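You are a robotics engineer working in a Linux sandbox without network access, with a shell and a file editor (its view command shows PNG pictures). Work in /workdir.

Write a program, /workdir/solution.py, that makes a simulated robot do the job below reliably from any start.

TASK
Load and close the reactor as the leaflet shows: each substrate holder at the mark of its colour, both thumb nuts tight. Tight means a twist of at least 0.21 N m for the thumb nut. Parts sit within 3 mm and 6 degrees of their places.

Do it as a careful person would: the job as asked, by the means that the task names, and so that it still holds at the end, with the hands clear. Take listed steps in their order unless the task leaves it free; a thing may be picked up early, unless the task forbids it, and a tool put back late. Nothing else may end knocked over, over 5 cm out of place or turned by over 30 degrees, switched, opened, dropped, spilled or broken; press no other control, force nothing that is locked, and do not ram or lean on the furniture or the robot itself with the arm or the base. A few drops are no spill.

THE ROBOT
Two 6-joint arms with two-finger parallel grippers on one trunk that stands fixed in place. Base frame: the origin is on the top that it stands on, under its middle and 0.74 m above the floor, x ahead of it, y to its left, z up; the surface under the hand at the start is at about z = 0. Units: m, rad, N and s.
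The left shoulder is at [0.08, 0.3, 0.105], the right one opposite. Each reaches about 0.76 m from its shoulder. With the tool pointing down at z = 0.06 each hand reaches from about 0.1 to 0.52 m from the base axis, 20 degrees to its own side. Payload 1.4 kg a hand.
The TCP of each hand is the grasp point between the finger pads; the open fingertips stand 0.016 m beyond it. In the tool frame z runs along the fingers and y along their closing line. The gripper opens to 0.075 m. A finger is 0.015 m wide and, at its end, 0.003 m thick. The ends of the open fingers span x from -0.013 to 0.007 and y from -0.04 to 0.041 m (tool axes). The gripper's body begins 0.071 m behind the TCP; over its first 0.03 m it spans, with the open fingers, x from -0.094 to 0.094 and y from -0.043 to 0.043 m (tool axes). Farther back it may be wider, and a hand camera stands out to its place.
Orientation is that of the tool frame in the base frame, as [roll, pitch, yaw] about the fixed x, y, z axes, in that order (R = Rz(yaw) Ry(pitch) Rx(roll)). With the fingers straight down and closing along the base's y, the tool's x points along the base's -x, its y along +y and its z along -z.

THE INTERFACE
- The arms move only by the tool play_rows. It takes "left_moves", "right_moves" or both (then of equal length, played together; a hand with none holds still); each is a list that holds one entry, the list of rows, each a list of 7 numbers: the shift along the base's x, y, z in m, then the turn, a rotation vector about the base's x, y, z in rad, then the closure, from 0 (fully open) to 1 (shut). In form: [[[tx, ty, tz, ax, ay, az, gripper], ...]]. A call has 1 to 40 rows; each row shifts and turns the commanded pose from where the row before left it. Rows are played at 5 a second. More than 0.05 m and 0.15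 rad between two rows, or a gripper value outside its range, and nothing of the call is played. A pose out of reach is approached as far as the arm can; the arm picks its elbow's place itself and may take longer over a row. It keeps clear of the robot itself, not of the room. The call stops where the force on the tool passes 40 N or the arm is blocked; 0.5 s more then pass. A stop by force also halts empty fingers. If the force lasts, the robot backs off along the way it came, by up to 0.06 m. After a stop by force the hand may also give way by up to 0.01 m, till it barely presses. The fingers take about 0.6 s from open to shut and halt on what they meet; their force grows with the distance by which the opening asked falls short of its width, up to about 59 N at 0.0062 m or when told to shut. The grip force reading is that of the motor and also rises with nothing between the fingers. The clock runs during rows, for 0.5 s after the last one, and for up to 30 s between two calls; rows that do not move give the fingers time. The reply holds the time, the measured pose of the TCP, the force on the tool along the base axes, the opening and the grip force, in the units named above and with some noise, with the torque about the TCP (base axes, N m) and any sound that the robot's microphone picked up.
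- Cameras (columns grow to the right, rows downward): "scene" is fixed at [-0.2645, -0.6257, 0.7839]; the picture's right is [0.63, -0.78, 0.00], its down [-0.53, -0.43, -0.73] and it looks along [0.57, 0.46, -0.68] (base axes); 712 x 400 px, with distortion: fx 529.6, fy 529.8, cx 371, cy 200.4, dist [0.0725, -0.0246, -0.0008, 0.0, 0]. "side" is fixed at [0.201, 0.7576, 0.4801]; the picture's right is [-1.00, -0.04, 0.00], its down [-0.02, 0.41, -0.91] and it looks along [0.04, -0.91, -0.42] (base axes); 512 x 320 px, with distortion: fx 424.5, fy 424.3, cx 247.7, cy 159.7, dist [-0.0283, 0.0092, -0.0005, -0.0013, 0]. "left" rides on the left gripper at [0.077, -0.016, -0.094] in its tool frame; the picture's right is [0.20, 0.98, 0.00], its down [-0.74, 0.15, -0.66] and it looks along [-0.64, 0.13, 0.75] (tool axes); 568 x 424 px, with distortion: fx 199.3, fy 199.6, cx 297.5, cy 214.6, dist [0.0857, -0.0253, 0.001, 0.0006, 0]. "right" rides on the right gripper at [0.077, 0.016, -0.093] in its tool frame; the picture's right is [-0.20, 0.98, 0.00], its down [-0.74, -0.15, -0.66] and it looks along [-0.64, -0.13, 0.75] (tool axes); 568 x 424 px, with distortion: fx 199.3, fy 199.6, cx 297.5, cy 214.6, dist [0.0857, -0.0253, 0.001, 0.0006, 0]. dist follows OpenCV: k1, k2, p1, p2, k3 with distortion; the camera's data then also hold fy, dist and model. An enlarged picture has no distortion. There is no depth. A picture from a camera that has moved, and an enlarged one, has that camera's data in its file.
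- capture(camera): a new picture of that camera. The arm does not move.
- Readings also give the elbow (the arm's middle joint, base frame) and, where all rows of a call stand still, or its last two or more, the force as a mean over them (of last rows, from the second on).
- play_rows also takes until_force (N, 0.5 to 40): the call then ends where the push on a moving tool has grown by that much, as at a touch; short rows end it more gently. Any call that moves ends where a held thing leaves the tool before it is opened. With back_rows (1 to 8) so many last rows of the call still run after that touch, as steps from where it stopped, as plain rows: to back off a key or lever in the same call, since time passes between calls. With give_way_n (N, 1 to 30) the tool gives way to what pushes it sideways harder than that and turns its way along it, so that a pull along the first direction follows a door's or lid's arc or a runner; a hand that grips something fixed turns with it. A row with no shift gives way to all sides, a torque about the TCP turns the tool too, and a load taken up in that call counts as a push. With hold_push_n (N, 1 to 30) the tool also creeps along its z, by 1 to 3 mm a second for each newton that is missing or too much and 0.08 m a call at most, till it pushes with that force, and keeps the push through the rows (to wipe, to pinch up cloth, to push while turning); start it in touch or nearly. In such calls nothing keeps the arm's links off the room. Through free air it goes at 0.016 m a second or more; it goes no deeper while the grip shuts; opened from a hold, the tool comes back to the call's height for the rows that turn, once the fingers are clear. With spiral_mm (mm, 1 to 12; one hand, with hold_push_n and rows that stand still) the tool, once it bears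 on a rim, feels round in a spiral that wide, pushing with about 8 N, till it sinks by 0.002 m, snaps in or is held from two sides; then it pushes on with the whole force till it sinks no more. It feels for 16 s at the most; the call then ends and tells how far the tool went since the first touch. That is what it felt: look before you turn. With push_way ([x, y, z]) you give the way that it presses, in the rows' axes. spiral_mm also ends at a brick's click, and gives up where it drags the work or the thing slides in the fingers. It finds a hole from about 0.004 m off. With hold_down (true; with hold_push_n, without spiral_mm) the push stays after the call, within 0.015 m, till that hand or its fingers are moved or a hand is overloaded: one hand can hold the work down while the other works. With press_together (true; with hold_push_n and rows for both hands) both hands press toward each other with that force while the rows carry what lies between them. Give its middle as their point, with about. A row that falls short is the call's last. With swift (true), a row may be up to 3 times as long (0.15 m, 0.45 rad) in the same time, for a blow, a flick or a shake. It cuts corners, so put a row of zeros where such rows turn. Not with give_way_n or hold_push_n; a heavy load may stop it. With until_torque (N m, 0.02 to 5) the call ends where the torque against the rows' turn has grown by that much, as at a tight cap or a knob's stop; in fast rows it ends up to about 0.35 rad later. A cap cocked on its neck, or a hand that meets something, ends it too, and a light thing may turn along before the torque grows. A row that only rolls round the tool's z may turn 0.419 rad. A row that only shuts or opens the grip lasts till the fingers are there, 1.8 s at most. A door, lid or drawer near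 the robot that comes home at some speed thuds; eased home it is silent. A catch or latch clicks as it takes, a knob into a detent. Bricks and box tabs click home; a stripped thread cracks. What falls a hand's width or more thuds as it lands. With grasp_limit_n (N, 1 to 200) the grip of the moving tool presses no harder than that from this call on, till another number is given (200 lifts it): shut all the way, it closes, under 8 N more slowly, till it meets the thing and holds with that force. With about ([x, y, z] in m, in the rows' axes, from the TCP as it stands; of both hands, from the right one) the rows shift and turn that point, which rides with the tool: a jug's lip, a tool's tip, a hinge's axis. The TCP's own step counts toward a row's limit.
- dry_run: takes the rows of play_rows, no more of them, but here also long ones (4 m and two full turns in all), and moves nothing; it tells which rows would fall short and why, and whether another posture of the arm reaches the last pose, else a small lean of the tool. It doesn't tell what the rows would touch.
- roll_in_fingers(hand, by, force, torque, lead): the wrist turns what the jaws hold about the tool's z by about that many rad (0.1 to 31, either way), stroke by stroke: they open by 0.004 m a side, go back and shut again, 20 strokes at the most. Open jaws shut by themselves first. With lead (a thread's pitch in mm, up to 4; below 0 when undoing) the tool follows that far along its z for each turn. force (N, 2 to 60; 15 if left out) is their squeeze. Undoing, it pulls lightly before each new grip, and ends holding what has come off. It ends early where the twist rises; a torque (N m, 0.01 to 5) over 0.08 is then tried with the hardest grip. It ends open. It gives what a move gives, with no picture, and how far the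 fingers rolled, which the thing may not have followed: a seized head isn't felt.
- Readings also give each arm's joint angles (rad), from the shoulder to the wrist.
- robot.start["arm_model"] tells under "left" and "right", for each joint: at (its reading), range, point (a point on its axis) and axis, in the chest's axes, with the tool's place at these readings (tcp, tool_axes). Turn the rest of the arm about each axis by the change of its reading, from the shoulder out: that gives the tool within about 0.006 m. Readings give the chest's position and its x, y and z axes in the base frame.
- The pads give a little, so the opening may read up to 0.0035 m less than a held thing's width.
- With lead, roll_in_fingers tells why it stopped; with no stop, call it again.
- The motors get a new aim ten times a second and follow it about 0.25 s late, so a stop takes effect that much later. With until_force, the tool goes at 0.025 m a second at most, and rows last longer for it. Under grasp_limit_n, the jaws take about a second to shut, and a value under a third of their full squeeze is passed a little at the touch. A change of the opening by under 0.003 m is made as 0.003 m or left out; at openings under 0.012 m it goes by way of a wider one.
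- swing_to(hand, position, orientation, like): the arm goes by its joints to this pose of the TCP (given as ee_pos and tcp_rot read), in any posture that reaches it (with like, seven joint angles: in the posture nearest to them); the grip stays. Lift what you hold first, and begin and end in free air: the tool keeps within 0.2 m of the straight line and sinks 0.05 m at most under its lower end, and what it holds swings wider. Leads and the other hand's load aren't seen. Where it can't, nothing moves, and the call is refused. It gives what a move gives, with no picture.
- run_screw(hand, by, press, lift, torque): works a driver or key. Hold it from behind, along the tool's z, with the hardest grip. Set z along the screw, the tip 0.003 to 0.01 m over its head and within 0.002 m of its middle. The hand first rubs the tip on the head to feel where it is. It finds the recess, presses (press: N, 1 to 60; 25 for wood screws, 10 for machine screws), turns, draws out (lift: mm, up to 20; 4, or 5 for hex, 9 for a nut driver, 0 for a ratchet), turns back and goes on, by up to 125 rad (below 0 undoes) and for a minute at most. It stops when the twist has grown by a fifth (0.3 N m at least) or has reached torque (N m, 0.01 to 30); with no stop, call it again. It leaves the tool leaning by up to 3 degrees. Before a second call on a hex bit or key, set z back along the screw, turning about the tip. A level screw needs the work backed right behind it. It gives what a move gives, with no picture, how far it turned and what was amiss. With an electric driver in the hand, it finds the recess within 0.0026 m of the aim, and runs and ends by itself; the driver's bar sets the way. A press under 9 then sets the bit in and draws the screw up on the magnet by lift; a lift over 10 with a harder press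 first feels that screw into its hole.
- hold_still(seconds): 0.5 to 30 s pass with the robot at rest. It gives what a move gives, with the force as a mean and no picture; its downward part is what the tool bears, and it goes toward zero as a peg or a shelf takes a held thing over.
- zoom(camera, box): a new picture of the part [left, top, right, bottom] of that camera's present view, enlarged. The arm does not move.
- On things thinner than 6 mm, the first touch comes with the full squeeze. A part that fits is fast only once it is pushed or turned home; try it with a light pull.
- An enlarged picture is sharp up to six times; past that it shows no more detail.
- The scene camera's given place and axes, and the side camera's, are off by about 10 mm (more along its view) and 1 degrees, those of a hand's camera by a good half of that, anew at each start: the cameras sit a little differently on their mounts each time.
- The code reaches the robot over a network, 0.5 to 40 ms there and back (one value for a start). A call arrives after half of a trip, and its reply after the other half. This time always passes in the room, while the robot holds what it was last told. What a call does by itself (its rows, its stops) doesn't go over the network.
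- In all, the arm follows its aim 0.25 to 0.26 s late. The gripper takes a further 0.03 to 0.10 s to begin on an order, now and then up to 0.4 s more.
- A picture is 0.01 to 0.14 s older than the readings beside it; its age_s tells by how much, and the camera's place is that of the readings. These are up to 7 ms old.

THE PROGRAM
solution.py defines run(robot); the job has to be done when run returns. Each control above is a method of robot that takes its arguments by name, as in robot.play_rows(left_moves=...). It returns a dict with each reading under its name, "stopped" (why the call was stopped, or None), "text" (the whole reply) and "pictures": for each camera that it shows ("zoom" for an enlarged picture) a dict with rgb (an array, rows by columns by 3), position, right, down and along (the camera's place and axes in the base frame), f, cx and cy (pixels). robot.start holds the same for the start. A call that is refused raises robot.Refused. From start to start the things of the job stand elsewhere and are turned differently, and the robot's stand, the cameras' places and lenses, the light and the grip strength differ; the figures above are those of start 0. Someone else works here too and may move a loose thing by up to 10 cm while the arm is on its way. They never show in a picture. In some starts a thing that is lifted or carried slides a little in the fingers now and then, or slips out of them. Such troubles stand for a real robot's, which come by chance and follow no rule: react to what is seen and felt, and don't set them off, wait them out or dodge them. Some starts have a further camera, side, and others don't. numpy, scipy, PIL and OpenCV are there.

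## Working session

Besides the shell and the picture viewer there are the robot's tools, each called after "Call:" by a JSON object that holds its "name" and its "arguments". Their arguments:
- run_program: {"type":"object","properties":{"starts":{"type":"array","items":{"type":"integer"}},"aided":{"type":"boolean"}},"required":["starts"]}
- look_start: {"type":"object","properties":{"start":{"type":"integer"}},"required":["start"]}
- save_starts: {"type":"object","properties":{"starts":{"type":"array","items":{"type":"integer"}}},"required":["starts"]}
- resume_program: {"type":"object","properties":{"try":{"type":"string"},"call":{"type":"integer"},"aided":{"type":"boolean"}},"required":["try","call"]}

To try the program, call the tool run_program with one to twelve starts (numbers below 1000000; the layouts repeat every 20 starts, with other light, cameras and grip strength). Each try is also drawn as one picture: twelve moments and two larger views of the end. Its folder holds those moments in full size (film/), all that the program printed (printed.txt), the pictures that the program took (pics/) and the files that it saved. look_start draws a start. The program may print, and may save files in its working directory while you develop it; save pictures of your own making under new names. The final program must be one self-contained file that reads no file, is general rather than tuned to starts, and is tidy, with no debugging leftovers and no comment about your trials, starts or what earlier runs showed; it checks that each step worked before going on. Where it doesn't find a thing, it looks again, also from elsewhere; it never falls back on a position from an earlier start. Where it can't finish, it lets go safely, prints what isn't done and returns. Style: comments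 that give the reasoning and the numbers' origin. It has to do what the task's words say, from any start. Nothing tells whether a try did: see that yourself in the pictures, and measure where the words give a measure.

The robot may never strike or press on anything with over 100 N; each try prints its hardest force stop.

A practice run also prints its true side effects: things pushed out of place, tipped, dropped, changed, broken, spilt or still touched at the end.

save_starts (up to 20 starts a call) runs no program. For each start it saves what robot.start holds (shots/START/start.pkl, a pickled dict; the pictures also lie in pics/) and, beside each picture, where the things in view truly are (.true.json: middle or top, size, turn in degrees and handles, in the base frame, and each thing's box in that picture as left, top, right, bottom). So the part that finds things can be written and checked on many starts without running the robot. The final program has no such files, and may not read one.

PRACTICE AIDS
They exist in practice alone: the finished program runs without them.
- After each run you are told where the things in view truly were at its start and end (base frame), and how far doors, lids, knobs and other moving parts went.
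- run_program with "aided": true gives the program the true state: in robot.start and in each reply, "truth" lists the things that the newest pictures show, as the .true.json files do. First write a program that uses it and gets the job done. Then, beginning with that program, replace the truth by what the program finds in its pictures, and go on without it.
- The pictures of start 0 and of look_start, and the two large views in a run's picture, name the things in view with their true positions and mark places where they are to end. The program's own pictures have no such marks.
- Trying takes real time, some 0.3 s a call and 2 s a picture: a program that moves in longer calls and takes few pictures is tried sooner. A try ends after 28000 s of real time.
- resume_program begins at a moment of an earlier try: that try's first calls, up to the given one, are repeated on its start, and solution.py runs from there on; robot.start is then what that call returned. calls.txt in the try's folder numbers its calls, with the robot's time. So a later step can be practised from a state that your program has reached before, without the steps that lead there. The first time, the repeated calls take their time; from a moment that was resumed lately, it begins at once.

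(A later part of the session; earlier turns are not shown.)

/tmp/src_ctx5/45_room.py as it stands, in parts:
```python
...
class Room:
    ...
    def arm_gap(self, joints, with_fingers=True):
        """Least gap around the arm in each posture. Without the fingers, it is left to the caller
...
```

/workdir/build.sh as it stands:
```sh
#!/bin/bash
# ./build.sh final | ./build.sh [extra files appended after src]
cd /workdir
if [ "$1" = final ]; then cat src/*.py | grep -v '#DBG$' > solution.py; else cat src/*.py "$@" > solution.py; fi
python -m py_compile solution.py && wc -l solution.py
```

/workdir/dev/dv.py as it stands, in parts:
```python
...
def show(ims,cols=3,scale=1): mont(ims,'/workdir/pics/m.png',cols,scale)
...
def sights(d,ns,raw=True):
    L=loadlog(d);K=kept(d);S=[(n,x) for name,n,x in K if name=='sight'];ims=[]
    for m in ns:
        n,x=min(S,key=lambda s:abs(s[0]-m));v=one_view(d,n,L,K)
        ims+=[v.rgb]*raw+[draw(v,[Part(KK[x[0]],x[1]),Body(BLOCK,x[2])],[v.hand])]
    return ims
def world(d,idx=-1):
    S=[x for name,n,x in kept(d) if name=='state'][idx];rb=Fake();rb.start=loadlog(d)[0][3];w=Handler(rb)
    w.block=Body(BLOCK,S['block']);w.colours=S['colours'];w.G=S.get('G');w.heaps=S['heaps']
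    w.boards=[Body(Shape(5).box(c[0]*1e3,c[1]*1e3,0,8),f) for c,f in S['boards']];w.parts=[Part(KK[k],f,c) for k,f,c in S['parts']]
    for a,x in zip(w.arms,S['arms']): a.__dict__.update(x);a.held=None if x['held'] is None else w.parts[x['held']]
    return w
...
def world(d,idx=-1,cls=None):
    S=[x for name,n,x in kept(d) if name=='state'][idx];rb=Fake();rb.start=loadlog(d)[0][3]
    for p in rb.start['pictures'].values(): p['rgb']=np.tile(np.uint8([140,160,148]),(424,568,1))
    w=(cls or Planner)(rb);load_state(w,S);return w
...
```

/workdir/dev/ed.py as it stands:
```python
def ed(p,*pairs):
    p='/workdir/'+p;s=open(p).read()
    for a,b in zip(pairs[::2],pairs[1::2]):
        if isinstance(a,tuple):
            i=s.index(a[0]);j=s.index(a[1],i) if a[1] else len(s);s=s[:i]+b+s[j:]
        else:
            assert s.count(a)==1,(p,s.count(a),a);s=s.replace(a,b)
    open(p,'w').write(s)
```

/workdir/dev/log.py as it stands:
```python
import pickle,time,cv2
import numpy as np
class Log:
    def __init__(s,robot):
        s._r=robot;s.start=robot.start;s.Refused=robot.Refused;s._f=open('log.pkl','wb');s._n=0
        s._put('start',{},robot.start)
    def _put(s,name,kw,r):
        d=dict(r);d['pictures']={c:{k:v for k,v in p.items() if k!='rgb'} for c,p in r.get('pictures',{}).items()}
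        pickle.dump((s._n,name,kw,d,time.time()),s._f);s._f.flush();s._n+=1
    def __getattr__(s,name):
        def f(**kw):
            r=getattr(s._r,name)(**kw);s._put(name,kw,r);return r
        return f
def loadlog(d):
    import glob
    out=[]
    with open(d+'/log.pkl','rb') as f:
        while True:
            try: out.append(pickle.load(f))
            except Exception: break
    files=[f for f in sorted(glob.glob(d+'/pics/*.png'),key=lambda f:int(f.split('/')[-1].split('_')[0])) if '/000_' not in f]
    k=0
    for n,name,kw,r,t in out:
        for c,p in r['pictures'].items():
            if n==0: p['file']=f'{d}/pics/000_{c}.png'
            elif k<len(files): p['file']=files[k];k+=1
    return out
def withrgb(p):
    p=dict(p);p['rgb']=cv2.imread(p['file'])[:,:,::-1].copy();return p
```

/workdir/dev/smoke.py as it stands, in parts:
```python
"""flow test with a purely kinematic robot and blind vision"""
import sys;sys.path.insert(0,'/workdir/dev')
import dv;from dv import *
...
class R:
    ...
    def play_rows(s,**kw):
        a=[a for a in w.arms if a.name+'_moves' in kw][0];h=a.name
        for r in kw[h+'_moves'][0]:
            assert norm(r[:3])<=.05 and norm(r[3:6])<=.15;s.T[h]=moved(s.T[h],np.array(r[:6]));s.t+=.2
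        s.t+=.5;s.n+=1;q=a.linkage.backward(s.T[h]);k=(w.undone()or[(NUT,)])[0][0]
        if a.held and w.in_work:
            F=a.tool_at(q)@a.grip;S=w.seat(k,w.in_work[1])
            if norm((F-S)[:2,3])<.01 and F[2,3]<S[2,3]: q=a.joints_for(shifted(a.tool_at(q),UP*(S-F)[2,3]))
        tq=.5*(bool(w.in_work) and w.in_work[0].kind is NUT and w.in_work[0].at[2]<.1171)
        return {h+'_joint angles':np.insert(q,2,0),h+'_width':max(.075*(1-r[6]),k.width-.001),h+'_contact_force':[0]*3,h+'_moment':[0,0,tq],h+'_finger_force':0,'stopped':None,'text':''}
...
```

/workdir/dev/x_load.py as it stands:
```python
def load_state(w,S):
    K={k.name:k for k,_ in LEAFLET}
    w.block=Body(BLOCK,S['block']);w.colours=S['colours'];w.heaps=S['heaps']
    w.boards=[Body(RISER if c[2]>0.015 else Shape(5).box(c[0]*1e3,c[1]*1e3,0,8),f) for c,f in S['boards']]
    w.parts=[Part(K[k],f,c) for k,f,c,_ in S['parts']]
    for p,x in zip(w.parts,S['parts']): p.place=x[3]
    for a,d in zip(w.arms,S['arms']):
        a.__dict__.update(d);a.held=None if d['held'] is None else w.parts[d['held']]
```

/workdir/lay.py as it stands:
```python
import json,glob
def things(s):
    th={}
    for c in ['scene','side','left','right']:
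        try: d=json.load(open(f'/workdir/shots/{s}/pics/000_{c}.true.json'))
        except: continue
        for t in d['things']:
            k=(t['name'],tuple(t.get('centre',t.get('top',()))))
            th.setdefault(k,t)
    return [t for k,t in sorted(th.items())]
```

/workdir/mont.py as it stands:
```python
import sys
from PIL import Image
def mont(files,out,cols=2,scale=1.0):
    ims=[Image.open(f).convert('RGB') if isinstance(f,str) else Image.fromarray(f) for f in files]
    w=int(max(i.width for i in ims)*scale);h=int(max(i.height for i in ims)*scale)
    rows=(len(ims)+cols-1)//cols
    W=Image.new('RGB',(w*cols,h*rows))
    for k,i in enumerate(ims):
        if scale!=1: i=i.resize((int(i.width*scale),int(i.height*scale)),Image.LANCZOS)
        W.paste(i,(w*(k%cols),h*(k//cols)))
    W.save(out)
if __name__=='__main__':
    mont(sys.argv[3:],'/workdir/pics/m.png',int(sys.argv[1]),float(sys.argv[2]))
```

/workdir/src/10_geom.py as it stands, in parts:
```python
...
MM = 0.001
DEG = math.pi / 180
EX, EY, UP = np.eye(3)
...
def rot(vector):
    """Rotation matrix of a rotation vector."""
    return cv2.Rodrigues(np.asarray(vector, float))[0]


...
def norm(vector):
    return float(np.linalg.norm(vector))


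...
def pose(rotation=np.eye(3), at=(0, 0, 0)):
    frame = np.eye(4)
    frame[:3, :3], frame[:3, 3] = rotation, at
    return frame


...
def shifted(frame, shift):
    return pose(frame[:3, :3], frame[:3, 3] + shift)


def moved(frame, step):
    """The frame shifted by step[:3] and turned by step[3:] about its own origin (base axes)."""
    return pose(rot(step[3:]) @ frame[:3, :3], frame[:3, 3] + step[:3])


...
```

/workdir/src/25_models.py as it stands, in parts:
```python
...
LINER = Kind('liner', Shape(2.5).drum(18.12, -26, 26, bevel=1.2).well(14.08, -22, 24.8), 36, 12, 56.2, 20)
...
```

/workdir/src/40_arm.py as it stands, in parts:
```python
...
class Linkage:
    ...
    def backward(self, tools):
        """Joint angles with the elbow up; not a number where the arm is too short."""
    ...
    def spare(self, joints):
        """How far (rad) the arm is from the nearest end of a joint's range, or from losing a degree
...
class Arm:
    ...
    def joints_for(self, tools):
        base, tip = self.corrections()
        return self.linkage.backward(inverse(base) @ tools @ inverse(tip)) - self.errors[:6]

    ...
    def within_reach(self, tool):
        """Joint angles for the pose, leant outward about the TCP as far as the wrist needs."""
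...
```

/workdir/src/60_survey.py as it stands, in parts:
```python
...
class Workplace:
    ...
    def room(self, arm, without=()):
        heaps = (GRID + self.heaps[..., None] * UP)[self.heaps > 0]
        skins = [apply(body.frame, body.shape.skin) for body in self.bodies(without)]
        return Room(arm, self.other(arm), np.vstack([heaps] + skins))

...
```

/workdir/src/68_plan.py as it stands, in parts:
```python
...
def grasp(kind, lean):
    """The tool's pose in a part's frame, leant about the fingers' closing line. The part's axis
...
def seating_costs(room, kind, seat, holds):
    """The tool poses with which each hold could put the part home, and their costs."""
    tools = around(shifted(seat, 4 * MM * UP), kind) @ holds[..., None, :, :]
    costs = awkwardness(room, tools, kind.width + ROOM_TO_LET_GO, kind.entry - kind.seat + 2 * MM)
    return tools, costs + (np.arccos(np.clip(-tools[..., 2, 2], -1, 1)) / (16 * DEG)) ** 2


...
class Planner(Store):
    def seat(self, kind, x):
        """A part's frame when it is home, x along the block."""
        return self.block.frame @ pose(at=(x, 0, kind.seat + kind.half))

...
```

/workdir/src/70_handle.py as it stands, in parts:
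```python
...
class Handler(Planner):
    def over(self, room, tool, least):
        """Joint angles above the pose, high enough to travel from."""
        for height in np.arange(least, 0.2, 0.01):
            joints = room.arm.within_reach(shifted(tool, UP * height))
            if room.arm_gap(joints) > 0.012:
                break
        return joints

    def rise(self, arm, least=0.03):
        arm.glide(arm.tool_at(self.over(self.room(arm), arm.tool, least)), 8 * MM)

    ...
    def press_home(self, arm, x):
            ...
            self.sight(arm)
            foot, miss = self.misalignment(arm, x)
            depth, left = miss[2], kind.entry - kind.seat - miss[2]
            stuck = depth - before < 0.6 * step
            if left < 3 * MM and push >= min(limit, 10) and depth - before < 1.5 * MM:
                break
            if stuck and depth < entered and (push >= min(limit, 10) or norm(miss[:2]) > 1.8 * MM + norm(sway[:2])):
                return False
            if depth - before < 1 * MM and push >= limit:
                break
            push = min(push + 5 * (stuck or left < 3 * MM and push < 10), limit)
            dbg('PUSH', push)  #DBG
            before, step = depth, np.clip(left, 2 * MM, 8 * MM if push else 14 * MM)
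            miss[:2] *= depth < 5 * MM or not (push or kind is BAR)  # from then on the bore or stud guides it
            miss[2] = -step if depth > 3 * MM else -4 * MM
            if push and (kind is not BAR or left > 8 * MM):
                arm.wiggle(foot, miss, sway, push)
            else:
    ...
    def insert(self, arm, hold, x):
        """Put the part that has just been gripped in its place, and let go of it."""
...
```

```bash
cd /workdir; python - <<'EOF'
import sys;sys.path.insert(0,'/workdir/dev')
from ed import ed
ed('src/70_handle.py',
("        for height in np.arange(least, 0.2, 0.01):","    def rise("),
'''        joints = room.arm.within_reach(shifted(tool, UP * least))
        with contextlib.suppress(Trouble):  # or as high as the arm gets
            for height in np.arange(least + 0.01, 0.2, 0.01):
                if room.arm_gap(joints) > 0.012:
                    break
                joints = room.arm.within_reach(shifted(tool, UP * height))
        return joints

'''
)
ed('dev/smoke.py',"s.T[h]=moved(s.T[h],np.array(r[:6]));s.t+=.2","s.T[h]=moved(s.T[h],np.array(r[:6]));s.t+=.2;c=a.linkage.backward(s.T[h]);q=np.clip(q,c-a.DRAG,c+a.DRAG)",
"h=a.name\n","h=a.name;q=a.joints\n","q=a.linkage.backward(s.T[h]);k=","k=","norm((F-S)[:2,3])<.01 and","norm((F-S)[:2,3])<.03 and","UP*(S-F)[2,3]","(S-F)[:3,3]")
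EOF
time python dev/smoke.py runs/028_start31 2>&1 | tail;  grep -n "plan\|TROUBLE\|ARC" /tmp/smoke.txt | head -40 | cut -c1-160
```

```text
Looking again: the left arm cannot reach there.
Looking again: the left arm cannot reach there.
The reactor is loaded and closed.
1229.300000000117 795
1:[0 0s] plan liner left cost 2.082 end 0 lean 20 None
132:[0 0s] plan liner left cost 2.187 end 0 lean -20 None
206:[0 0s] TROUBLE the left arm cannot reach there work>advance>move_part>insert>dip_in>press_home>wiggle>within_reach
217:[0 0s] plan liner right cost 0.3105 end 0 lean 0 None
268:[0 0s] plan liner left cost 3.339 end 0 lean -25 None
342:[0 0s] TROUBLE the left arm cannot reach there work>advance>move_part>insert>dip_in>press_home>wiggle>within_reach
353:[0 0s] plan liner right cost 0.3204 end 0 lean 0 None
404:[0 0s] plan blue holder left cost 2.183 end 0 lean 20 None
455:[0 0s] plan orange holder right cost 0.8999 end 0 lean 5 None
506:[0 0s] plan green holder left cost 3.657 end 0 lean -25 None
557:[0 0s] plan lid right cost 1.224 end 0 lean 10 None
598:[0 0s] plan lid left cost 1.593 end 0 lean 10 None
639:[0 0s] plan lid left cost 3.069 end 0 lean -25 None
680:[0 0s] plan clamp bar right cost 0.4004 end 0 lean 0 None
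726:[0 0s] plan spring pack right cost 0.4081 end 0 lean 0 None
767:[0 0s] plan spring pack right cost 7.387 end 1 lean -65 (array([0.29, 0.03, 0.01]), array([0., 0., 1.]))
781:[0 0s] plan spring pack right cost 0.5685 end 1 lean 5 None
825:[0 0s] plan thumb nut right cost 0.3996 end 0 lean 0 None
853:[0 0s] ARC right 255 5
907:[0 0s] plan thumb nut right cost 0.9594 end 0 lean 5 None
935:[0 0s] ARC right 225 5
991:[0 0s] ARC right 245 0
1029:[0 0s] ARC right 235 5
1067:[0 0s] ARC right 245 0
real	1m25.662s
user	1m30.705s
sys	0m0.580s
```

```bash
cd /workdir; cat > /tmp/t.py <<'EOF'
import sys;sys.path.insert(0,'/workdir/dev')
from dv import *
w=world('runs/028_start31',cls=Job);a=w.arms[0];print(a.linkage.range.T,w.block.at)
for x,l in ((0,-20),(.056,-25)):
    room=w.room(a);t,c=seating_costs(room,LINER,w.seat(LINER,x),grasp(LINER,l*DEG));T=t[c.argmin()];print(c.min())
    for dz in (0,.036):
      for s in (-.15,0,.15):
        P=w.seat(LINER,x)[:3,3];q=a.joints_for(pose(rot(UP*s),P+UP*dz)@pose(at=-P)@T);print(q,a.linkage.spare(q))
EOF
python /tmp/t.py; sed -n '195,206p' /tmp/smoke.txt | cut -c1-150
```

```text
[[-2.58 -1.54  0.03 -1.54  0.03 -2.06]
 [ 3.02  2.06  3.05  1.54  3.11  2.06]] [ 0.27 -0.11  0.  ]
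1.9525391408802255
[ 1.09  0.57  1.25  0.94  1.47 -0.21] 0.5980593212032388
[ 1.09  0.57  1.26  0.93  1.52 -0.06] 0.6045409307387837
[1.1  0.57 1.26 0.94 1.57 0.09] 0.6000744240879761
[ 1.09  0.58  1.1   1.09  1.47 -0.21] 0.45084518343435365
[ 1.09  0.57  1.1   1.08  1.52 -0.06] 0.45761997508589625
[1.1  0.58 1.1  1.08 1.57 0.09] 0.4530519403562159
3.041742048947503
[1.01 0.56 1.28 0.87 1.71 0.37] 0.6706536544544562
[1.02 0.58 1.25 0.91 1.77 0.52] 0.6234561706114998
[1.03 0.61 1.2  0.97 1.82 0.67] 0.5622940564316308
[1.01 0.56 1.13 1.01 1.71 0.37] 0.5258184390568026
[1.02 0.59 1.09 1.06 1.77 0.52] 0.47689395649198874
[1.03 0.62 1.04 1.12 1.82 0.67] 0.4130022062585299
[0 0s] PUSH 10
[0 0s]   steer 17 left [ -0.01 -32.9  -27.06 -49.6   -5.27   1.02] [ 13.12 -26.74  14.13] trim [-0.  0.  0. -0. -0. -0.] F [0 0 0] [0. 0. 0.]
[0 0s] bearings 1 [0. 0. 0. 0. 0. 0.]
[0 0s] grip 1 [ 0.  0. -0. -0.  0.  0.]
[0 0s]  miss [  93.8  -198.6   192.99  -98.93  -47.29    0.  ] []
[0 0s] PUSH 10
[0 0s]   steer 17 left [ -0.01 -28.43 -24.1  -49.58  -5.31   1.01] [ 12.67 -25.52  11.01] trim [-0.  0.  0. -0. -0. -0.] F [0 0 0] [0. 0. 0.]
[0 0s] bearings 1 [0. 0. 0. 0. 0. 0.]
[0 0s] grip 1 [ 0.  0. -0.  0. -0.  0.]
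[0 0s]  miss [ 109.01 -229.42  206.01  -92.17  -44.2    -0.  ] []
[0 0s] PUSH 10
[0 0s] TROUBLE the left arm cannot reach there work>advance>move_part>insert>dip_in>press_home>wiggle>within_reach
```

```bash
cd /workdir; python - <<'EOF'
import sys;sys.path.insert(0,'/workdir/dev')
from ed import ed
ed('src/70_handle.py',"            if depth - before < 1 * MM and push >= limit:\n","            if left < -4 * MM or depth - before < 1 * MM and push >= limit:\n")
EOF
./build.sh
```

```text
2165 solution.py
```

Call:
{"name": "run_program", "arguments": {"starts": [40,41,42,47,52,56], "aided": true}}

```text
start 40: the program ran to its end; ended at 1691 s after 970 calls; force stops 0; side effects: none; picture: runs/029_start40/film.png
truly, at the start (base frame, m): reactor block middle [0.291, -0.193, 0.058], turned 179.0 degrees; white liner middle [0.416, 0.227, 0.034], turned 11.0 degrees; blue substrate holder middle [0.24, 0.14, 0.038], turned -96.0 degrees; liner lid middle [0.298, 0.206, 0.021], turned -179.0 degrees; white liner middle [0.389, 0.124, 0.034], turned -96.0 degrees; orange substrate holder middle [0.232, 0.068, 0.038], turned -96.0 degrees; liner lid middle [0.315, 0.132, 0.021], turned -96.0 degrees; white liner middle [0.381, 0.051, 0.034], turned -96.0 degrees; green substrate holder middle [0.248, 0.213, 0.038], turned -96.0 degrees; liner lid middle [0.306, 0.06, 0.021], turned -96.0 degrees; clamp bar middle [0.353, -0.397, 0.024], turned -82.0 degrees; disc spring pack middle [0.218, -0.315, 0.014], turned -123.0 degrees; disc spring pack middle [0.3, -0.407, 0.014], turned -101.0 degrees; thumb nut middle [0.232, -0.491, 0.017], turned -163.0 degrees; thumb nut middle [0.3, -0.505, 0.017], turned -16.0 degrees; clamp board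 middle [0.304, -0.404, 0.01], turned -82.0 degrees
truly, at the end (base frame, m): reactor block middle [0.291, -0.193, 0.058], turned 179.0 degrees; white liner middle [0.235, -0.192, 0.046], turned 35.0 degrees; blue substrate holder middle [0.348, -0.193, 0.054], turned -148.0 degrees; liner lid middle [0.235, -0.193, 0.077], turned -95.0 degrees; white liner middle [0.291, -0.192, 0.046], turned -107.0 degrees; orange substrate holder middle [0.291, -0.192, 0.054], turned -147.0 degrees; liner lid middle [0.292, -0.193, 0.077], turned -130.0 degrees; white liner middle [0.347, -0.194, 0.046], turned -150.0 degrees; green substrate holder middle [0.234, -0.192, 0.054], turned -166.0 degrees; liner lid middle [0.346, -0.194, 0.077], turned -130.0 degrees; clamp bar middle [0.292, -0.192, 0.093], turned -1.0 degrees; disc spring pack middle [0.193, -0.192, 0.103], turned -58.0 degrees; disc spring pack middle [0.389, -0.195, 0.103], turned -43.0 degrees; thumb nut middle [0.193, -0.191, 0.117], turned 69.0 degrees; thumb nut middle [0.389, -0.195, 0.117], turned -112.0 degrees; blue t-shirt middle [0.237, 0.423, 0.044], its own corners (two of the hem, then the upper outer ends) [[0.143, 0.414, 0.003], [0.247, 0.441, 0.002], [0.156, 0.294, 0.012], [0.168, 0.482, 0.001]], the middle of its top edge [0.347, 0.39, 0.005], 12% lying open
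The reactor is loaded and closed.

start 41: the program ran to its end; ended at 1283 s after 835 calls; force stops 0; side effects: none; picture: runs/029_start41/film.png
truly, at the start (base frame, m): reactor block middle [0.323, -0.102, 0.058], turned 71.0 degrees; white liner middle [0.367, 0.278, 0.034], turned 39.0 degrees; blue substrate holder middle [0.224, 0.197, 0.038], turned -35.0 degrees; liner lid middle [0.285, 0.256, 0.021], turned 108.0 degrees; white liner middle [0.38, 0.186, 0.034], turned -94.0 degrees; orange substrate holder middle [0.23, 0.097, 0.038], turned -90.0 degrees; liner lid middle [0.305, 0.17, 0.021], turned -90.0 degrees; white liner middle [0.458, 0.127, 0.018], turned 95.0 degrees; green substrate holder middle [0.23, 0.243, 0.038], turned -90.0 degrees; liner lid middle [0.305, 0.097, 0.021], turned -90.0 degrees; clamp bar middle [0.345, -0.385, 0.024], turned -90.0 degrees; disc spring pack middle [0.255, -0.295, 0.014], turned -90.0 degrees; disc spring pack middle [0.405, -0.306, 0.006], turned -21.0 degrees; thumb nut middle [0.198, -0.37, 0.013], turned -31.0 degrees; thumb nut middle [0.286, -0.479, 0.017], turned -145.0 degrees; reactor leaflet middle [0.562, -0.307, 0.133], turned -84.0 degrees
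truly, at the end (base frame, m): reactor block middle [0.323, -0.102, 0.058], turned 71.0 degrees; white liner middle [0.323, -0.102, 0.046], turned 7.0 degrees; blue substrate holder middle [0.306, -0.154, 0.054], turned -71.0 degrees; liner lid middle [0.342, -0.048, 0.077], turned -124.0 degrees; white liner middle [0.305, -0.155, 0.046], turned -61.0 degrees; orange substrate holder middle [0.323, -0.101, 0.054], turned -120.0 degrees; liner lid middle [0.323, -0.101, 0.078], turned -64.0 degrees; white liner middle [0.341, -0.048, 0.046], turned -121.0 degrees; green substrate holder middle [0.343, -0.049, 0.054], turned 27.0 degrees; liner lid middle [0.304, -0.155, 0.077], turned -127.0 degrees; clamp bar middle [0.324, -0.101, 0.094], turned -109.0 degrees; disc spring pack middle [0.291, -0.194, 0.103], turned -54.0 degrees; disc spring pack middle [0.354, -0.009, 0.103], turned 20.0 degrees; thumb nut middle [0.198, -0.37, 0.013], turned -31.0 degrees; thumb nut middle [0.118, -0.244, 0.009], turned 90.0 degrees; blue t-shirt middle [0.237, 0.473, 0.044], its own corners (two of the hem, then the upper outer ends) [[0.143, 0.464, 0.003], [0.247, 0.491, 0.002], [0.156, 0.344, 0.012], [0.168, 0.532, 0.001]], the middle of its top edge [0.347, 0.44, 0.005], 12% lying open
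Looking again: the thumb nut is not in its place.
Looking again: the thumb nut is not in its place.
Looking again: the right arm stopped: stopped in row 12 (right hand): the arm was blocked (arm near the robot's body); the commanded pose is now the measured one.
Looking again: the right arm stopped: out of reach.
Looking again: the right arm cannot reach there.
Looking again: the right arm cannot reach there.
Looking again: the right arm cannot reach there.
Looking again: the right arm cannot reach there.
Looking again: the right arm cannot reach there.
Looking again: the right arm cannot reach there.
Looking again: the right arm cannot reach there.
Looking again: the right arm cannot reach there.
Looking again: the right arm cannot reach there.
Looking again: the right arm cannot reach there.
Not done: 2 x thumb nut not in place.
Not done: the thumb nuts are not tight.

start 42: the program ran to its end; ended at 1038 s after 761 calls; force stops 0; side effects: reactor bar is still touched; picture: runs/029_start42/film.png
truly, at the start (base frame, m): reactor block middle [0.339, -0.022, 0.058], turned 13.0 degrees; white liner middle [0.461, 0.328, 0.034], turned 66.0 degrees; blue substrate holder middle [0.286, 0.221, 0.038], turned -89.0 degrees; liner lid middle [0.379, 0.296, 0.021], turned -89.0 degrees; white liner middle [0.434, 0.251, 0.034], turned -6.0 degrees; orange substrate holder middle [0.271, 0.147, 0.038], turned 171.0 degrees; liner lid middle [0.361, 0.222, 0.021], turned -89.0 degrees; white liner middle [0.437, 0.15, 0.034], turned -89.0 degrees; green substrate holder middle [0.3, 0.282, 0.038], turned 150.0 degrees; liner lid middle [0.362, 0.149, 0.021], turned -89.0 degrees; clamp bar middle [0.402, -0.336, 0.024], turned -87.0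 degrees; disc spring pack middle [0.317, -0.221, 0.014], turned -43.0 degrees; disc spring pack middle [0.246, -0.267, 0.006], turned 36.0 degrees; thumb nut middle [0.243, -0.328, 0.009], turned -18.0 degrees; thumb nut middle [0.316, -0.43, 0.017], turned -87.0 degrees; clamp board middle [0.352, -0.338, 0.01], turned -87.0 degrees
truly, at the end (base frame, m): reactor block middle [0.339, -0.022, 0.058], turned 13.0 degrees; white liner middle [0.393, -0.009, 0.046], turned 27.0 degrees; blue substrate holder middle [0.285, -0.036, 0.054], turned -124.0 degrees; liner lid middle [0.394, -0.008, 0.078], turned 18.0 degrees; white liner middle [0.339, -0.021, 0.046], turned -37.0 degrees; liner lid middle [0.339, -0.022, 0.078], turned -119.0 degrees; white liner middle [0.284, -0.035, 0.046], turned -131.0 degrees; green substrate holder middle [0.394, -0.009, 0.054], turned 116.0 degrees; liner lid middle [0.284, -0.035, 0.078], turned -103.0 degrees; clamp bar middle [0.342, -0.019, 0.125], turned 13.0 degrees; disc spring pack middle [0.317, -0.221, 0.014], turned -43.0 degrees; disc spring pack middle [0.246, -0.267, 0.006], turned 36.0 degrees; thumb nut middle [0.243, -0.328, 0.009], turned -18.0 degrees; thumb nut middle [0.316, -0.43, 0.017], turned -87.0 degrees; blue t-shirt middle [0.287, 0.523, 0.044], its own corners (two of the hem, then the upper outer ends) [[0.193, 0.514, 0.003], [0.297, 0.541, 0.002], [0.206, 0.394, 0.012], [0.218, 0.582, 0.001]], the middle of its top edge [0.397, 0.49, 0.005], 12% lying open; liner board middle [0.361, 0.222, 0.004], turned -89.0 degrees
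Looking again: the liner has been moved.
Looking again: the clamp bar does not go in.
Looking again: there is nowhere to put the clamp bar down.
Looking again: there is nowhere to put the clamp bar down.
Looking again: there is nowhere to put the clamp bar down.
Looking again: there is nowhere to put the clamp bar down.
Looking again: there is nowhere to put the clamp bar down.
Looking again: there is nowhere to put the clamp bar down.
Looking again: there is nowhere to put the clamp bar down.
Looking again: there is nowhere to put the clamp bar down.
Looking again: there is nowhere to put the clamp bar down.
Looking again: there is nowhere to put the clamp bar down.
Looking again: there is nowhere to put the clamp bar down.
Looking again: there is nowhere to put the clamp bar down.
Looking again: there is nowhere to put the clamp bar down.
Not done: 1 x clamp bar not in place.
Not done: 2 x spring pack not in place.
Not done: 2 x thumb nut not in place.
Not done: the thumb nuts are not tight.

start 47: the program ran to its end; ended at 4479 s after 3344 calls; force stops 0; side effects: none; picture: runs/029_start47/film.png
truly, at the start (base frame, m): reactor block middle [0.324, 0.018, 0.058], turned -168.0 degrees; white liner middle [0.435, 0.353, 0.034], turned 141.0 degrees; blue substrate holder middle [0.281, 0.298, 0.038], turned 84.0 degrees; liner lid middle [0.355, 0.343, 0.021], turned -90.0 degrees; white liner middle [0.461, 0.272, 0.034], turned -143.0 degrees; orange substrate holder middle [0.257, 0.244, 0.038], turned -151.0 degrees; liner lid middle [0.38, 0.272, 0.021], turned -24.0 degrees; white liner middle [0.43, 0.197, 0.034], turned -90.0 degrees; green substrate holder middle [0.323, 0.414, 0.012], turned 179.0 degrees; liner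 lid middle [0.355, 0.197, 0.021], turned -90.0 degrees; clamp bar middle [0.395, -0.285, 0.024], turned -90.0 degrees; disc spring pack middle [0.24, -0.186, 0.011], turned -85.0 degrees; disc spring pack middle [0.246, -0.248, 0.01], turned -77.0 degrees; thumb nut middle [0.245, -0.357, 0.01], turned 166.0 degrees; thumb nut middle [0.305, -0.375, 0.017], turned -90.0 degrees; liner board middle [0.355, 0.27, 0.004], turned -90.0 degrees
truly, at the end (base frame, m): reactor block middle [0.324, 0.018, 0.058], turned -168.0 degrees; white liner middle [0.269, 0.007, 0.046], turned 81.0 degrees; blue substrate holder middle [0.379, 0.03, 0.054], turned 180.0 degrees; liner lid middle [0.269, 0.007, 0.078], turned -167.0 degrees; white liner middle [0.324, 0.019, 0.046], turned 177.0 degrees; orange substrate holder middle [0.324, 0.02, 0.054], turned -46.0 degrees; liner lid middle [0.324, 0.019, 0.078], turned 99.0 degrees; white liner middle [0.378, 0.03, 0.046], turned 35.0 degrees; green substrate holder middle [0.269, 0.007, 0.054], turned 169.0 degrees; liner lid middle [0.378, 0.031, 0.078], turned 47.0 degrees; clamp bar middle [0.395, -0.285, 0.024], turned -90.0 degrees; disc spring pack middle [0.24, -0.186, 0.011], turned -85.0 degrees; disc spring pack middle [0.246, -0.248, 0.01], turned -77.0 degrees; thumb nut middle [0.245, -0.357, 0.01], turned 166.0 degrees; thumb nut middle [0.305, -0.375, 0.017], turned -90.0 degrees; blue t-shirt middle [0.287, 0.572, 0.044], its own corners (two of the hem, then the upper outer ends) [[0.193, 0.564, 0.003], [0.297, 0.591, 0.002], [0.207, 0.443, 0.012], [0.218, 0.632, 0.001]], the middle of its top edge [0.397, 0.54, 0.005], 12% lying open
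Looking again: the spring pack has been moved.
Looking again: a clamp bar is nowhere to be seen.
Looking again: a clamp bar is nowhere to be seen.
Looking again: a clamp bar is nowhere to be seen.
Looking again: a clamp bar is nowhere to be seen.
Looking again: a clamp bar is nowhere to be seen.
Looking again: a clamp bar is nowhere to be seen.
Looking again: a clamp bar is nowhere to be seen.
Looking again: a clamp bar is nowhere to be seen.
Looking again: a clamp bar is nowhere to be seen.
Looking again: a clamp bar is nowhere to be seen.
Looking again: a clamp bar is nowhere to be seen.
Looking again: a clamp bar is nowhere to be seen.
Looking again: a clamp bar is nowhere to be seen.
Looking again: a clamp bar is nowhere to be seen.
Not done: 1 x clamp bar not in place.
Not done: 2 x spring pack not in place.
Not done: 2 x thumb nut not in place.
Not done: the thumb nuts are not tight.

start 52: the program ran to its end; ended at 1643 s after 938 calls; force stops 0; side effects: none; picture: runs/029_start52/film.png
truly, at the start (base frame, m): reactor block middle [0.318, -0.089, 0.058], turned -107.0 degrees; white liner middle [0.383, 0.269, 0.034], turned -88.0 degrees; blue substrate holder middle [0.252, 0.201, 0.038], turned -44.0 degrees; liner lid middle [0.308, 0.266, 0.021], turned -88.0 degrees; white liner middle [0.419, 0.206, 0.034], turned 178.0 degrees; orange substrate holder middle [0.206, 0.141, 0.038], turned -107.0 degrees; liner lid middle [0.311, 0.193, 0.021], turned -88.0 degrees; white liner middle [0.389, 0.123, 0.034], turned -88.0 degrees; green substrate holder middle [0.22, 0.281, 0.038], turned -147.0 degrees; liner lid middle [0.297, 0.12, 0.021], turned 2.0 degrees; clamp bar middle [0.367, -0.429, 0.024], turned -89.0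 degrees; disc spring pack middle [0.268, -0.269, 0.006], turned 128.0 degrees; disc spring pack middle [0.244, -0.378, 0.014], turned 9.0 degrees; thumb nut middle [0.321, -0.423, 0.017], turned 6.0 degrees; thumb nut middle [0.191, -0.429, 0.009], turned -66.0 degrees; reactor leaflet middle [0.573, -0.301, 0.133], turned -89.0 degrees
truly, at the end (base frame, m): reactor block middle [0.318, -0.089, 0.058], turned -107.0 degrees; white liner middle [0.302, -0.143, 0.046], turned -137.0 degrees; blue substrate holder middle [0.333, -0.034, 0.054], turned -71.0 degrees; liner lid middle [0.301, -0.143, 0.078], turned 136.0 degrees; white liner middle [0.318, -0.089, 0.046], turned -179.0 degrees; orange substrate holder middle [0.318, -0.089, 0.054], turned -144.0 degrees; liner lid middle [0.319, -0.089, 0.078], turned -108.0 degrees; white liner middle [0.333, -0.035, 0.046], turned 43.0 degrees; green substrate holder middle [0.302, -0.144, 0.054], turned -51.0 degrees; liner lid middle [0.333, -0.035, 0.078], turned 147.0 degrees; clamp bar middle [0.319, -0.088, 0.094], turned 74.0 degrees; disc spring pack middle [0.346, 0.005, 0.103], turned -37.0 degrees; disc spring pack middle [0.29, -0.183, 0.103], turned -14.0 degrees; thumb nut middle [0.346, 0.005, 0.118], turned -137.0 degrees; thumb nut middle [0.29, -0.183, 0.118], turned -108.0 degrees; blue t-shirt middle [0.237, 0.473, 0.044], its own corners (two of the hem, then the upper outer ends) [[0.143, 0.464, 0.003], [0.247, 0.491, 0.002], [0.156, 0.344, 0.012], [0.168, 0.532, 0.001]], the middle of its top edge [0.347, 0.44, 0.005], 12% lying open
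The reactor is loaded and closed.

start 56: the program ran to its end; ended at 4482 s after 2886 calls; force stops 0; side effects: none; picture: runs/029_start56/film.png
truly, at the start (base frame, m): reactor block middle [0.341, -0.052, 0.058], turned -7.0 degrees; white liner middle [0.284, 0.27, 0.034], turned -15.0 degrees; blue substrate holder middle [0.28, 0.22, 0.038], turned -90.0 degrees; liner lid middle [0.355, 0.293, 0.021], turned -90.0 degrees; white liner middle [0.43, 0.22, 0.034], turned -90.0 degrees; orange substrate holder middle [0.28, 0.147, 0.038], turned -90.0 degrees; liner lid middle [0.348, 0.154, 0.021], turned 143.0 degrees; white liner middle [0.505, 0.341, 0.018], turned -87.0 degrees; green substrate holder middle [0.315, 0.367, 0.012], turned 174.0 degrees; liner lid middle [0.423, 0.156, 0.021], turned -114.0 degrees; clamp bar middle [0.398, -0.303, 0.024], turned -84.0 degrees; disc spring pack middle [0.26, -0.215, 0.014], turned -105.0 degrees; disc spring pack middle [0.348, -0.333, 0.014], turned -66.0 degrees; thumb nut middle [0.262, -0.3, 0.017], turned 118.0 degrees; thumb nut middle [0.273, -0.41, 0.017], turned 9.0 degrees; clamp board middle [0.348, -0.308, 0.01], turned -84.0 degrees
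truly, at the end (base frame, m): 
Looking again: the thumb nut is not in its place.
Looking again: the thumb nut is not in its place.
Looking again: a thumb nut is nowhere to be seen.
Looking again: a thumb nut is nowhere to be seen.
Looking again: a thumb nut is nowhere to be seen.
Looking again: a thumb nut is nowhere to be seen.
Looking again: a thumb nut is nowhere to be seen.
Looking again: a thumb nut is nowhere to be seen.
Looking again: a thumb nut is nowhere to be seen.
Looking again: a thumb nut is nowhere to be seen.
Looking again: a thumb nut is nowhere to be seen.
Looking again: a thumb nut is nowhere to be seen.
Looking again: a thumb nut is nowhere to be seen.
Looking again: a thumb nut is nowhere to be seen.
Not done: 1 x thumb nut not in place.
Not done: the thumb nuts are not tight.
```

```bash
cd /workdir; for s in 41 56; do echo == $s; awk '/plan thumb/{f=1} f' runs/029_start$s/dbg.txt | grep -v "steer\|bearings\|drop\|NUDGE\|TQ\|fingers" | head -48 | cut -c1-170; done
```

```text
== 41
[742 1136s] plan thumb nut right cost 0.4745 end 0 lean -5 None
[745 1140s] pick thumb nut 0.993 [-1.54  0.68  0.06  2.33 -2.13 -3.65]
[748 1144s] pick thumb nut 0.9916 [ 0.38 -0.15  0.09  1.05 -1.28  0.05]
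[750 1147s] gripped 0.0298 [0.13 0.19 0.24 2.69 0.72 2.34]
[750 1147s]  miss [  3.81 289.07 107.72   8.58   1.51   0.  ] [([0.286, -0.479, 0.017], 0)]
[755 1157s] grip 0.9032 [ -0.5   -0.14   0.09   2.49 -10.06   3.51]
[755 1157s]  miss [ -3.    -1.84 -14.03  -5.29 -37.32   0.  ] []
[758 1160s] grip 0.9502 [-0.01 -0.01  0.12  1.16  4.16  1.51]
[758 1160s]  miss [  0.87   1.94  -6.33 -14.96   9.19  -0.  ] []
[759 1162s]  miss [  0.29   0.51  -6.31 -21.35  10.85   0.  ] []
[759 1162s]  miss [  0.29   0.51  -6.31 -21.35  10.85   0.  ] []
[759 1162s] DIP 0
[762 1164s] grip 0.805 [-0.45  0.12 -0.4  -0.89 -3.55  3.62]
[762 1164s]  miss [  0.2    0.46   2.7  -10.69 -21.18   0.  ] []
[764 1167s] REPLY play_rows None ['heard: thud']
[767 1169s] SEAT thumb nut 0.5 inf [ 59.42 187.13 -19.33   3.97   5.41 -27.85]
[770 1175s] SEAT thumb nut 0.5 inf [ 59.42 187.13 -19.33   3.97   5.41 -27.85]
[773 1180s] SEAT thumb nut 0.5 inf [ 59.42 187.13 -19.33   3.97   5.41 -27.85]
[773 1180s] TROUBLE the thumb nut is not in its place work>advance>move_part>check_place
[777 1190s] block share 0.7252
[779 1190s] SEAT thumb nut 0.5 inf [ 59.42 187.13 -19.33   3.97   5.41 -27.85]
[782 1195s] SEAT thumb nut 0.5 inf [ 59.42 187.13 -19.33   3.97   5.41 -27.85]
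[785 1202s] SEAT thumb nut 0.5 inf [ 59.42 187.13 -19.33   3.97   5.41 -27.85]
[785 1202s] TROUBLE the thumb nut is not in its place work>recover>check_place
[790 1208s] found thumb nut [ 124.7  -244.31    7.81] [0.01 0.   1.  ] 0.9286
[802 1225s] inspected thumb nut [ 121.58 -245.85    8.63] [0.01 0.   1.  ] 0.9725
[802 1225s] plan thumb nut right cost 5.411 end 0 lean 30 None
[803 1228s] REPLY play_rows stopped in row 12 (right hand): the arm was blocked (arm near the robot's body); the commanded pose is now the measured one ['stops so far: 1'
[803 1228s] TROUBLE the right arm stopped: stopped in row 12 (right hand): the arm was blocked (arm near the robot's body); the commanded pose is now the measured one wor
[804 1230s] REPLY play_rows None ['stops so far: 1']
[805 1231s] REPLY play_rows None ['stops so far: 1']
[806 1234s] REPLY play_rows None ['stops so far: 1']
[807 1238s] REPLY play_rows None ['stops so far: 1']
[808 1238s] inspected thumb nut [ 121.06 -244.06    8.62] [ 0.01 -0.    1.  ] 0.9595
[808 1238s] plan thumb nut right cost 5.259 end 0 lean 30 None
[809 1243s] REPLY play_rows None ["right hand out of reach, approached as far as the arm can: row 16 (row 16: the arm would meet the robot's body; short by 0.007 m and 0.
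[809 1243s] TROUBLE the right arm stopped: out of reach work>advance>move_part>pick>approach>go_to_first>follow>play
[810 1245s] REPLY play_rows None ['stops so far: 1']
[811 1246s] REPLY play_rows None ['stops so far: 1']
[811 1246s] TROUBLE the right arm cannot reach there work>recover>free_hands>rise>over>within_reach
[812 1248s] REPLY play_rows None ['stops so far: 1']
[813 1249s] REPLY play_rows None ['stops so far: 1']
[813 1249s] TROUBLE the right arm cannot reach there work>recover>free_hands>rise>over>within_reach
[814 1251s] REPLY play_rows None ['stops so far: 1']
[815 1252s] REPLY play_rows None ['stops so far: 1']
[815 1252s] TROUBLE the right arm cannot reach there work>recover>free_hands>rise>over>within_reach
[816 1254s] REPLY play_rows None ['stops so far: 1']
[817 1255s] REPLY play_rows None ['stops so far: 1']
== 56
[917 1296s] plan thumb nut right cost 0.3827 end 0 lean 0 None
[920 1301s] pick thumb nut 0.9591 [ 1.92 -0.59 -0.85 -1.29 -0.88 -0.21]
[924 1307s] pick thumb nut 0.9594 [-0.02 -0.31 -0.31 -1.47 -1.02 -1.91]
[927 1313s] gripped 0.0308 [-0.16  0.07  0.87  2.75  2.74  3.57]
[927 1313s]  miss [-20.11 261.2  109.09  -3.89  -4.79   0.  ] [([0.262, -0.3, 0.017], 0)]
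[932 1322s] grip 0.9379 [-0.54 -0.18  0.4   0.32 -9.38  0.34]
[932 1322s]  miss [ -1.21  -0.13 -12.62  10.38  11.25   0.  ] [([0.244, -0.039, 0.137], 0)]
[935 1324s] grip 0.9541 [ 0.01  0.01 -0.01  0.91  0.96  0.82]
[935 1324s]  miss [  0.51  -0.44  -6.07 -18.22  11.27  -0.  ] [([0.242, -0.039, 0.13], 1)]
[936 1327s]  miss [ -1.2    0.19  -5.09 -12.24  18.     0.  ] [([0.244, -0.039, 0.13], 1)]
[937 1329s]  miss [  0.75   0.98  -4.88 -11.83  10.95  -0.  ] [([0.242, -0.04, 0.13], 1)]
[938 1331s]  miss [ 0.81  1.05 -3.79 -9.57  8.95  0.  ] [([0.242, -0.04, 0.129], 1)]
[939 1334s]  miss [  0.23  -0.17  -4.22 -16.14  12.09   0.  ] [([0.243, -0.039, 0.129], 1)]
[939 1334s]  miss [  0.23  -0.17  -4.22 -16.14  12.09   0.  ] [([0.243, -0.039, 0.129], 1)]
[939 1334s] DIP 0
[942 1336s] grip 0.9726 [ -0.27   0.03  -0.2    2.61  -3.54 -16.4 ]
[942 1336s]  miss [-0.37  0.28  0.95  3.18  2.17  0.  ] [([0.243, -0.039, 0.123], 0)]
[947 1341s] SEAT thumb nut 0.9901 0.4929 [  0.26  -0.32   0.49  -3.04  -0.44 553.1 ]
[947 1341s] ARC right 235 0
[989 1500s] SEAT thumb nut 0.9648 1.14 [  0.28   0.03  -4.28   0.87  -0.51 117.55]
[991 1505s] inspected thumb nut [ 261.87 -413.91   16.61] [0.01 0.01 1.  ] 0.9859
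[991 1505s] plan thumb nut right cost 2.391 end 0 lean -20 None
[994 1510s] pick thumb nut 0.9665 [ 3.33  2.25 -0.88  3.02 -1.35  0.41]
[996 1513s] pick thumb nut 0.9789 [ 0.54  0.43 -0.13  3.78 -1.29 -1.78]
[998 1516s] gripped 0.0308 [-0.31 -0.01  0.06 -2.98  1.25 -3.5 ]
[998 1516s]  miss [162.23 347.77 108.89   4.59  -2.98   0.  ] [([0.272, -0.41, 0.017], 0)]
[1003 1526s] grip 0.9547 [ 0.48 -0.21  0.25 -0.37  2.36 -0.62]
[1003 1526s]  miss [  1.14  -0.81 -14.18   1.48  -6.99   0.  ] [([0.436, -0.063, 0.138], 0)]
[1006 1529s] grip 0.9506 [ 0.06  0.03 -0.1  -2.93 -8.95 -0.41]
[1006 1529s]  miss [  1.58  -0.34  -4.55 -11.43  17.43   0.  ] [([0.435, -0.064, 0.13], 1)]
[1007 1532s]  miss [-0.19  0.32 -3.85 -7.89 25.78  0.  ] [([0.437, -0.065, 0.128], 1)]
[1007 1532s]  miss [-0.19  0.32 -3.85 -7.89 25.78  0.  ] [([0.437, -0.065, 0.128], 1)]
[1007 1532s] DIP 0
[1010 1534s] grip 0.829 [  -0.82    0.15   -0.23   -5.54 -108.56   -5.55]
[1010 1534s]  miss [ -2.77  -1.3   -0.19 -50.21 123.53  -0.  ] [([0.439, -0.063, 0.125], 8)]
[1013 1535s] grip 0.9626 [-0.13 -0.01  0.17 -3.3  -2.44 -6.33]
[1013 1535s]  miss [ -0.32  -0.44  -3.12 -52.18 120.68  -0.  ] [([0.437, -0.064, 0.128], 7)]
[1016 1538s] grip 0.9537 [-0.04 -0.02  0.04 -2.06 -0.64 -7.24]
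[1016 1538s]  miss [  0.01   0.43 -11.7  -16.77  17.8    0.  ] [([0.438, -0.065, 0.135], 1)]
[1019 1539s] grip 0.9749 [-0.05  0.01  0.05 -1.89 -0.81 -4.86]
[1019 1539s]  miss [-1.61  0.84 -1.75 -2.16  5.24  0.  ] [([0.439, -0.065, 0.126], 0)]
[1022 1541s] grip 0.9042 [ -0.47   0.06  -0.08   3.12 -29.54 -14.92]
[1022 1541s]  miss [ 0.01 -0.   -0.85 -7.06 33.35  0.  ] [([0.438, -0.064, 0.124], 2)]
[1025 1543s] grip 0.9793 [-0.13 -0.04  0.14  0.25 -1.84 -9.04]
[1025 1543s]  miss [ 0.48 -1.04 -8.04 -6.67 15.93 -0.  ] [([0.437, -0.063, 0.132], 1)]
[1026 1546s]  miss [-0.36 -0.98 -7.7  -3.11 19.43 -0.  ] [([0.438, -0.063, 0.132], 1)]
[1027 1548s]  miss [ 0.62 -0.03 -7.64  4.53 18.46  0.  ] [([0.437, -0.065, 0.131], 1)]
[1027 1548s]  miss [ 0.62 -0.03 -7.64  4.53 18.46  0.  ] [([0.437, -0.065, 0.131], 1)]
```

```bash
cd /workdir; awk '/^\[1027 /{f=1} f' runs/029_start56/dbg.txt | head -22 | cut -c1-210; echo; awk '/^\[759 /{f=1} f' runs/029_start41/dbg.txt | head -14 | cut -c1-210; cat > /tmp/t.py <<'EOF'
import sys;sys.path.insert(0,'/workdir/dev')
from dv import *
show(sights('runs/029_start41',[758,762],False)+sights('runs/029_start56',[942,1010,1031,1043],False),3,.75)
EOF
python /tmp/t.py
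```

```text
[1027 1548s]   steer 6 left [-2.    0.    0.   -0.64 -2.74  0.  ] [ 0.36 -0.27  0.01] trim [ 12.  -7.   8. -10.   7.  -4.] F [3.5 2.6 1.4] [0.01 0.06 0.05]
[1027 1548s]  miss [ 0.62 -0.03 -7.64  4.53 18.46  0.  ] [([0.437, -0.065, 0.131], 1)]
[1027 1548s]  miss [ 0.62 -0.03 -7.64  4.53 18.46  0.  ] [([0.437, -0.065, 0.131], 1)]
[1027 1548s] DIP 1
[1028 1550s]   steer 4 left [ -2.    -6.63  28.   -17.     4.     0.  ] [ 0.49 -1.57 -3.84] trim [ 12.  -7.   8. -10.   7.  -4.] F [4.7 2.2 3.5] [ 0.18 -0.02  0.01]
[1030 1550s] bearings 0.9353 [ 2.38  0.45 -4.53 -7.88  8.36  2.01]
[1030 1550s] grip 0.9682 [ -0.03  -0.01  -0.07  -4.63 -10.41  -4.  ]
[1030 1550s]  miss [ 3.94 -0.38 -4.42 -0.46 11.84  0.  ] []
[1031 1552s]   steer 3 left [ -0.19  -6.59   1.23 -11.46   7.51   0.33] [2.66 0.18 2.55] trim [ 12.  -7.   8. -10.   7.  -4.] F [ 1.1  0.9 -0.4] [0.02 0.01 0.04]
[1033 1552s] bearings 0.937 [-0.09 -0.31 -0.3  -1.57  2.03 -3.69]
[1033 1552s] grip 0.9837 [-0.14 -0.02  0.15 -2.44 -6.61 -4.8 ]
[1033 1552s]  miss [ 3.53 -0.38 -5.47 -5.57 15.92  0.  ] []
[1033 1552s] NUDGE [ 2.91 -0.9   0.    1.67  4.89  0.  ]
[1034 1554s]   steer 6 left [ 0.   -3.   12.   -5.36 -0.27  0.  ] [-0.51 -0.29 -1.58] trim [ 12.  -7.   8. -13.   6.  -4.] F [2.1 1.4 0.3] [0.01 0.01 0.02]
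[1034 1554s]  miss [-0.03  0.23 -7.14 -0.91 32.13  0.  ] []
[1034 1554s] NUDGE [-0.73 -0.35  0.    8.48 17.83  0.  ]
[1035 1556s]   steer 6 left [ 2.    0.   -5.    5.05  1.4   0.  ] [-0.78  0.28  1.16] trim [ 12.  -7.   8. -10.   6.  -4.] F [-4.7 -2.7 -3.4] [ 0.03 -0.04  0.  ]
[1035 1556s]  miss [-0.05  0.83 -5.94 -0.89 28.54  0.  ] []
[1035 1556s] NUDGE [-0.69  0.3   0.    6.91 16.6   0.  ]
[1036 1559s]   steer 6 left [-2.   0.   9.  -2.4  1.6  0. ] [ 0.03 -1.37 -2.13] trim [ 12.  -7.   8. -11.   8.  -4.] F [4.6 3.2 2.2] [ 0.01  0.05 -0.01]
[1036 1559s]  miss [ 0.59 -0.97 -8.07 -7.77 30.03  0.  ] []
[1036 1559s] NUDGE [-0.17 -1.58  0.    2.84 13.86  0.  ]

[759 1162s]   steer 6 left [ 0.    0.    0.   -0.21 -2.64 -3.  ] [-0.1   0.3   0.02] trim [ -6.   8. -22.   9.  -5.  -4.] F [-1.3  0.  -1. ] [-0.04 -0.01  0.02]
[759 1162s]  miss [  0.29   0.51  -6.31 -21.35  10.85   0.  ] []
[759 1162s]  miss [  0.29   0.51  -6.31 -21.35  10.85   0.  ] []
[759 1162s] DIP 0
[760 1164s]   steer 4 left [ 2.    6.81  5.   -6.    0.   -2.  ] [ 0.11  0.62 -2.95] trim [ -6.   8. -22.   9.  -5.  -4.] F [-0.2  1.1  2.7] [-0.04 -0.03 -0.03]
[762 1164s] bearings 0.8648 [ 0.48 -0.53  1.09 -2.78  0.69 -3.75]
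[762 1164s] grip 0.805 [-0.45  0.12 -0.4  -0.89 -3.55  3.62]
[762 1164s]  miss [  0.2    0.46   2.7  -10.69 -21.18   0.  ] []
[763 1165s]   steer 2 left [-2.  0.  0.  0.  0.  0.] [ 0.22 -0.48 -0.02] trim [ -6.   8. -22.   9.  -5.  -4.] F [-2.  -0.9 -1.6] [ 0.02 -0.02  0.05]
[764 1167s] REPLY play_rows None ['heard: thud']
[764 1167s]   fingers 0.038 0.0381 0.1
[765 1169s]   steer 6 left [-4.68  1.38 -3.88  5.61  0.4  -0.69] [ 0.1  -1.43  0.63] trim [ -9.   9. -24.  13.  -5.  -5.] F [-0.7 -0.9  0.5] [ 0.    0.01 -0.02]
[767 1169s] bearings 0.8674 [-0.92  1.15 -1.07  9.51  1.73  7.01]
[767 1169s] SEAT thumb nut 0.5 inf [ 59.42 187.13 -19.33   3.97   5.41 -27.85]
```

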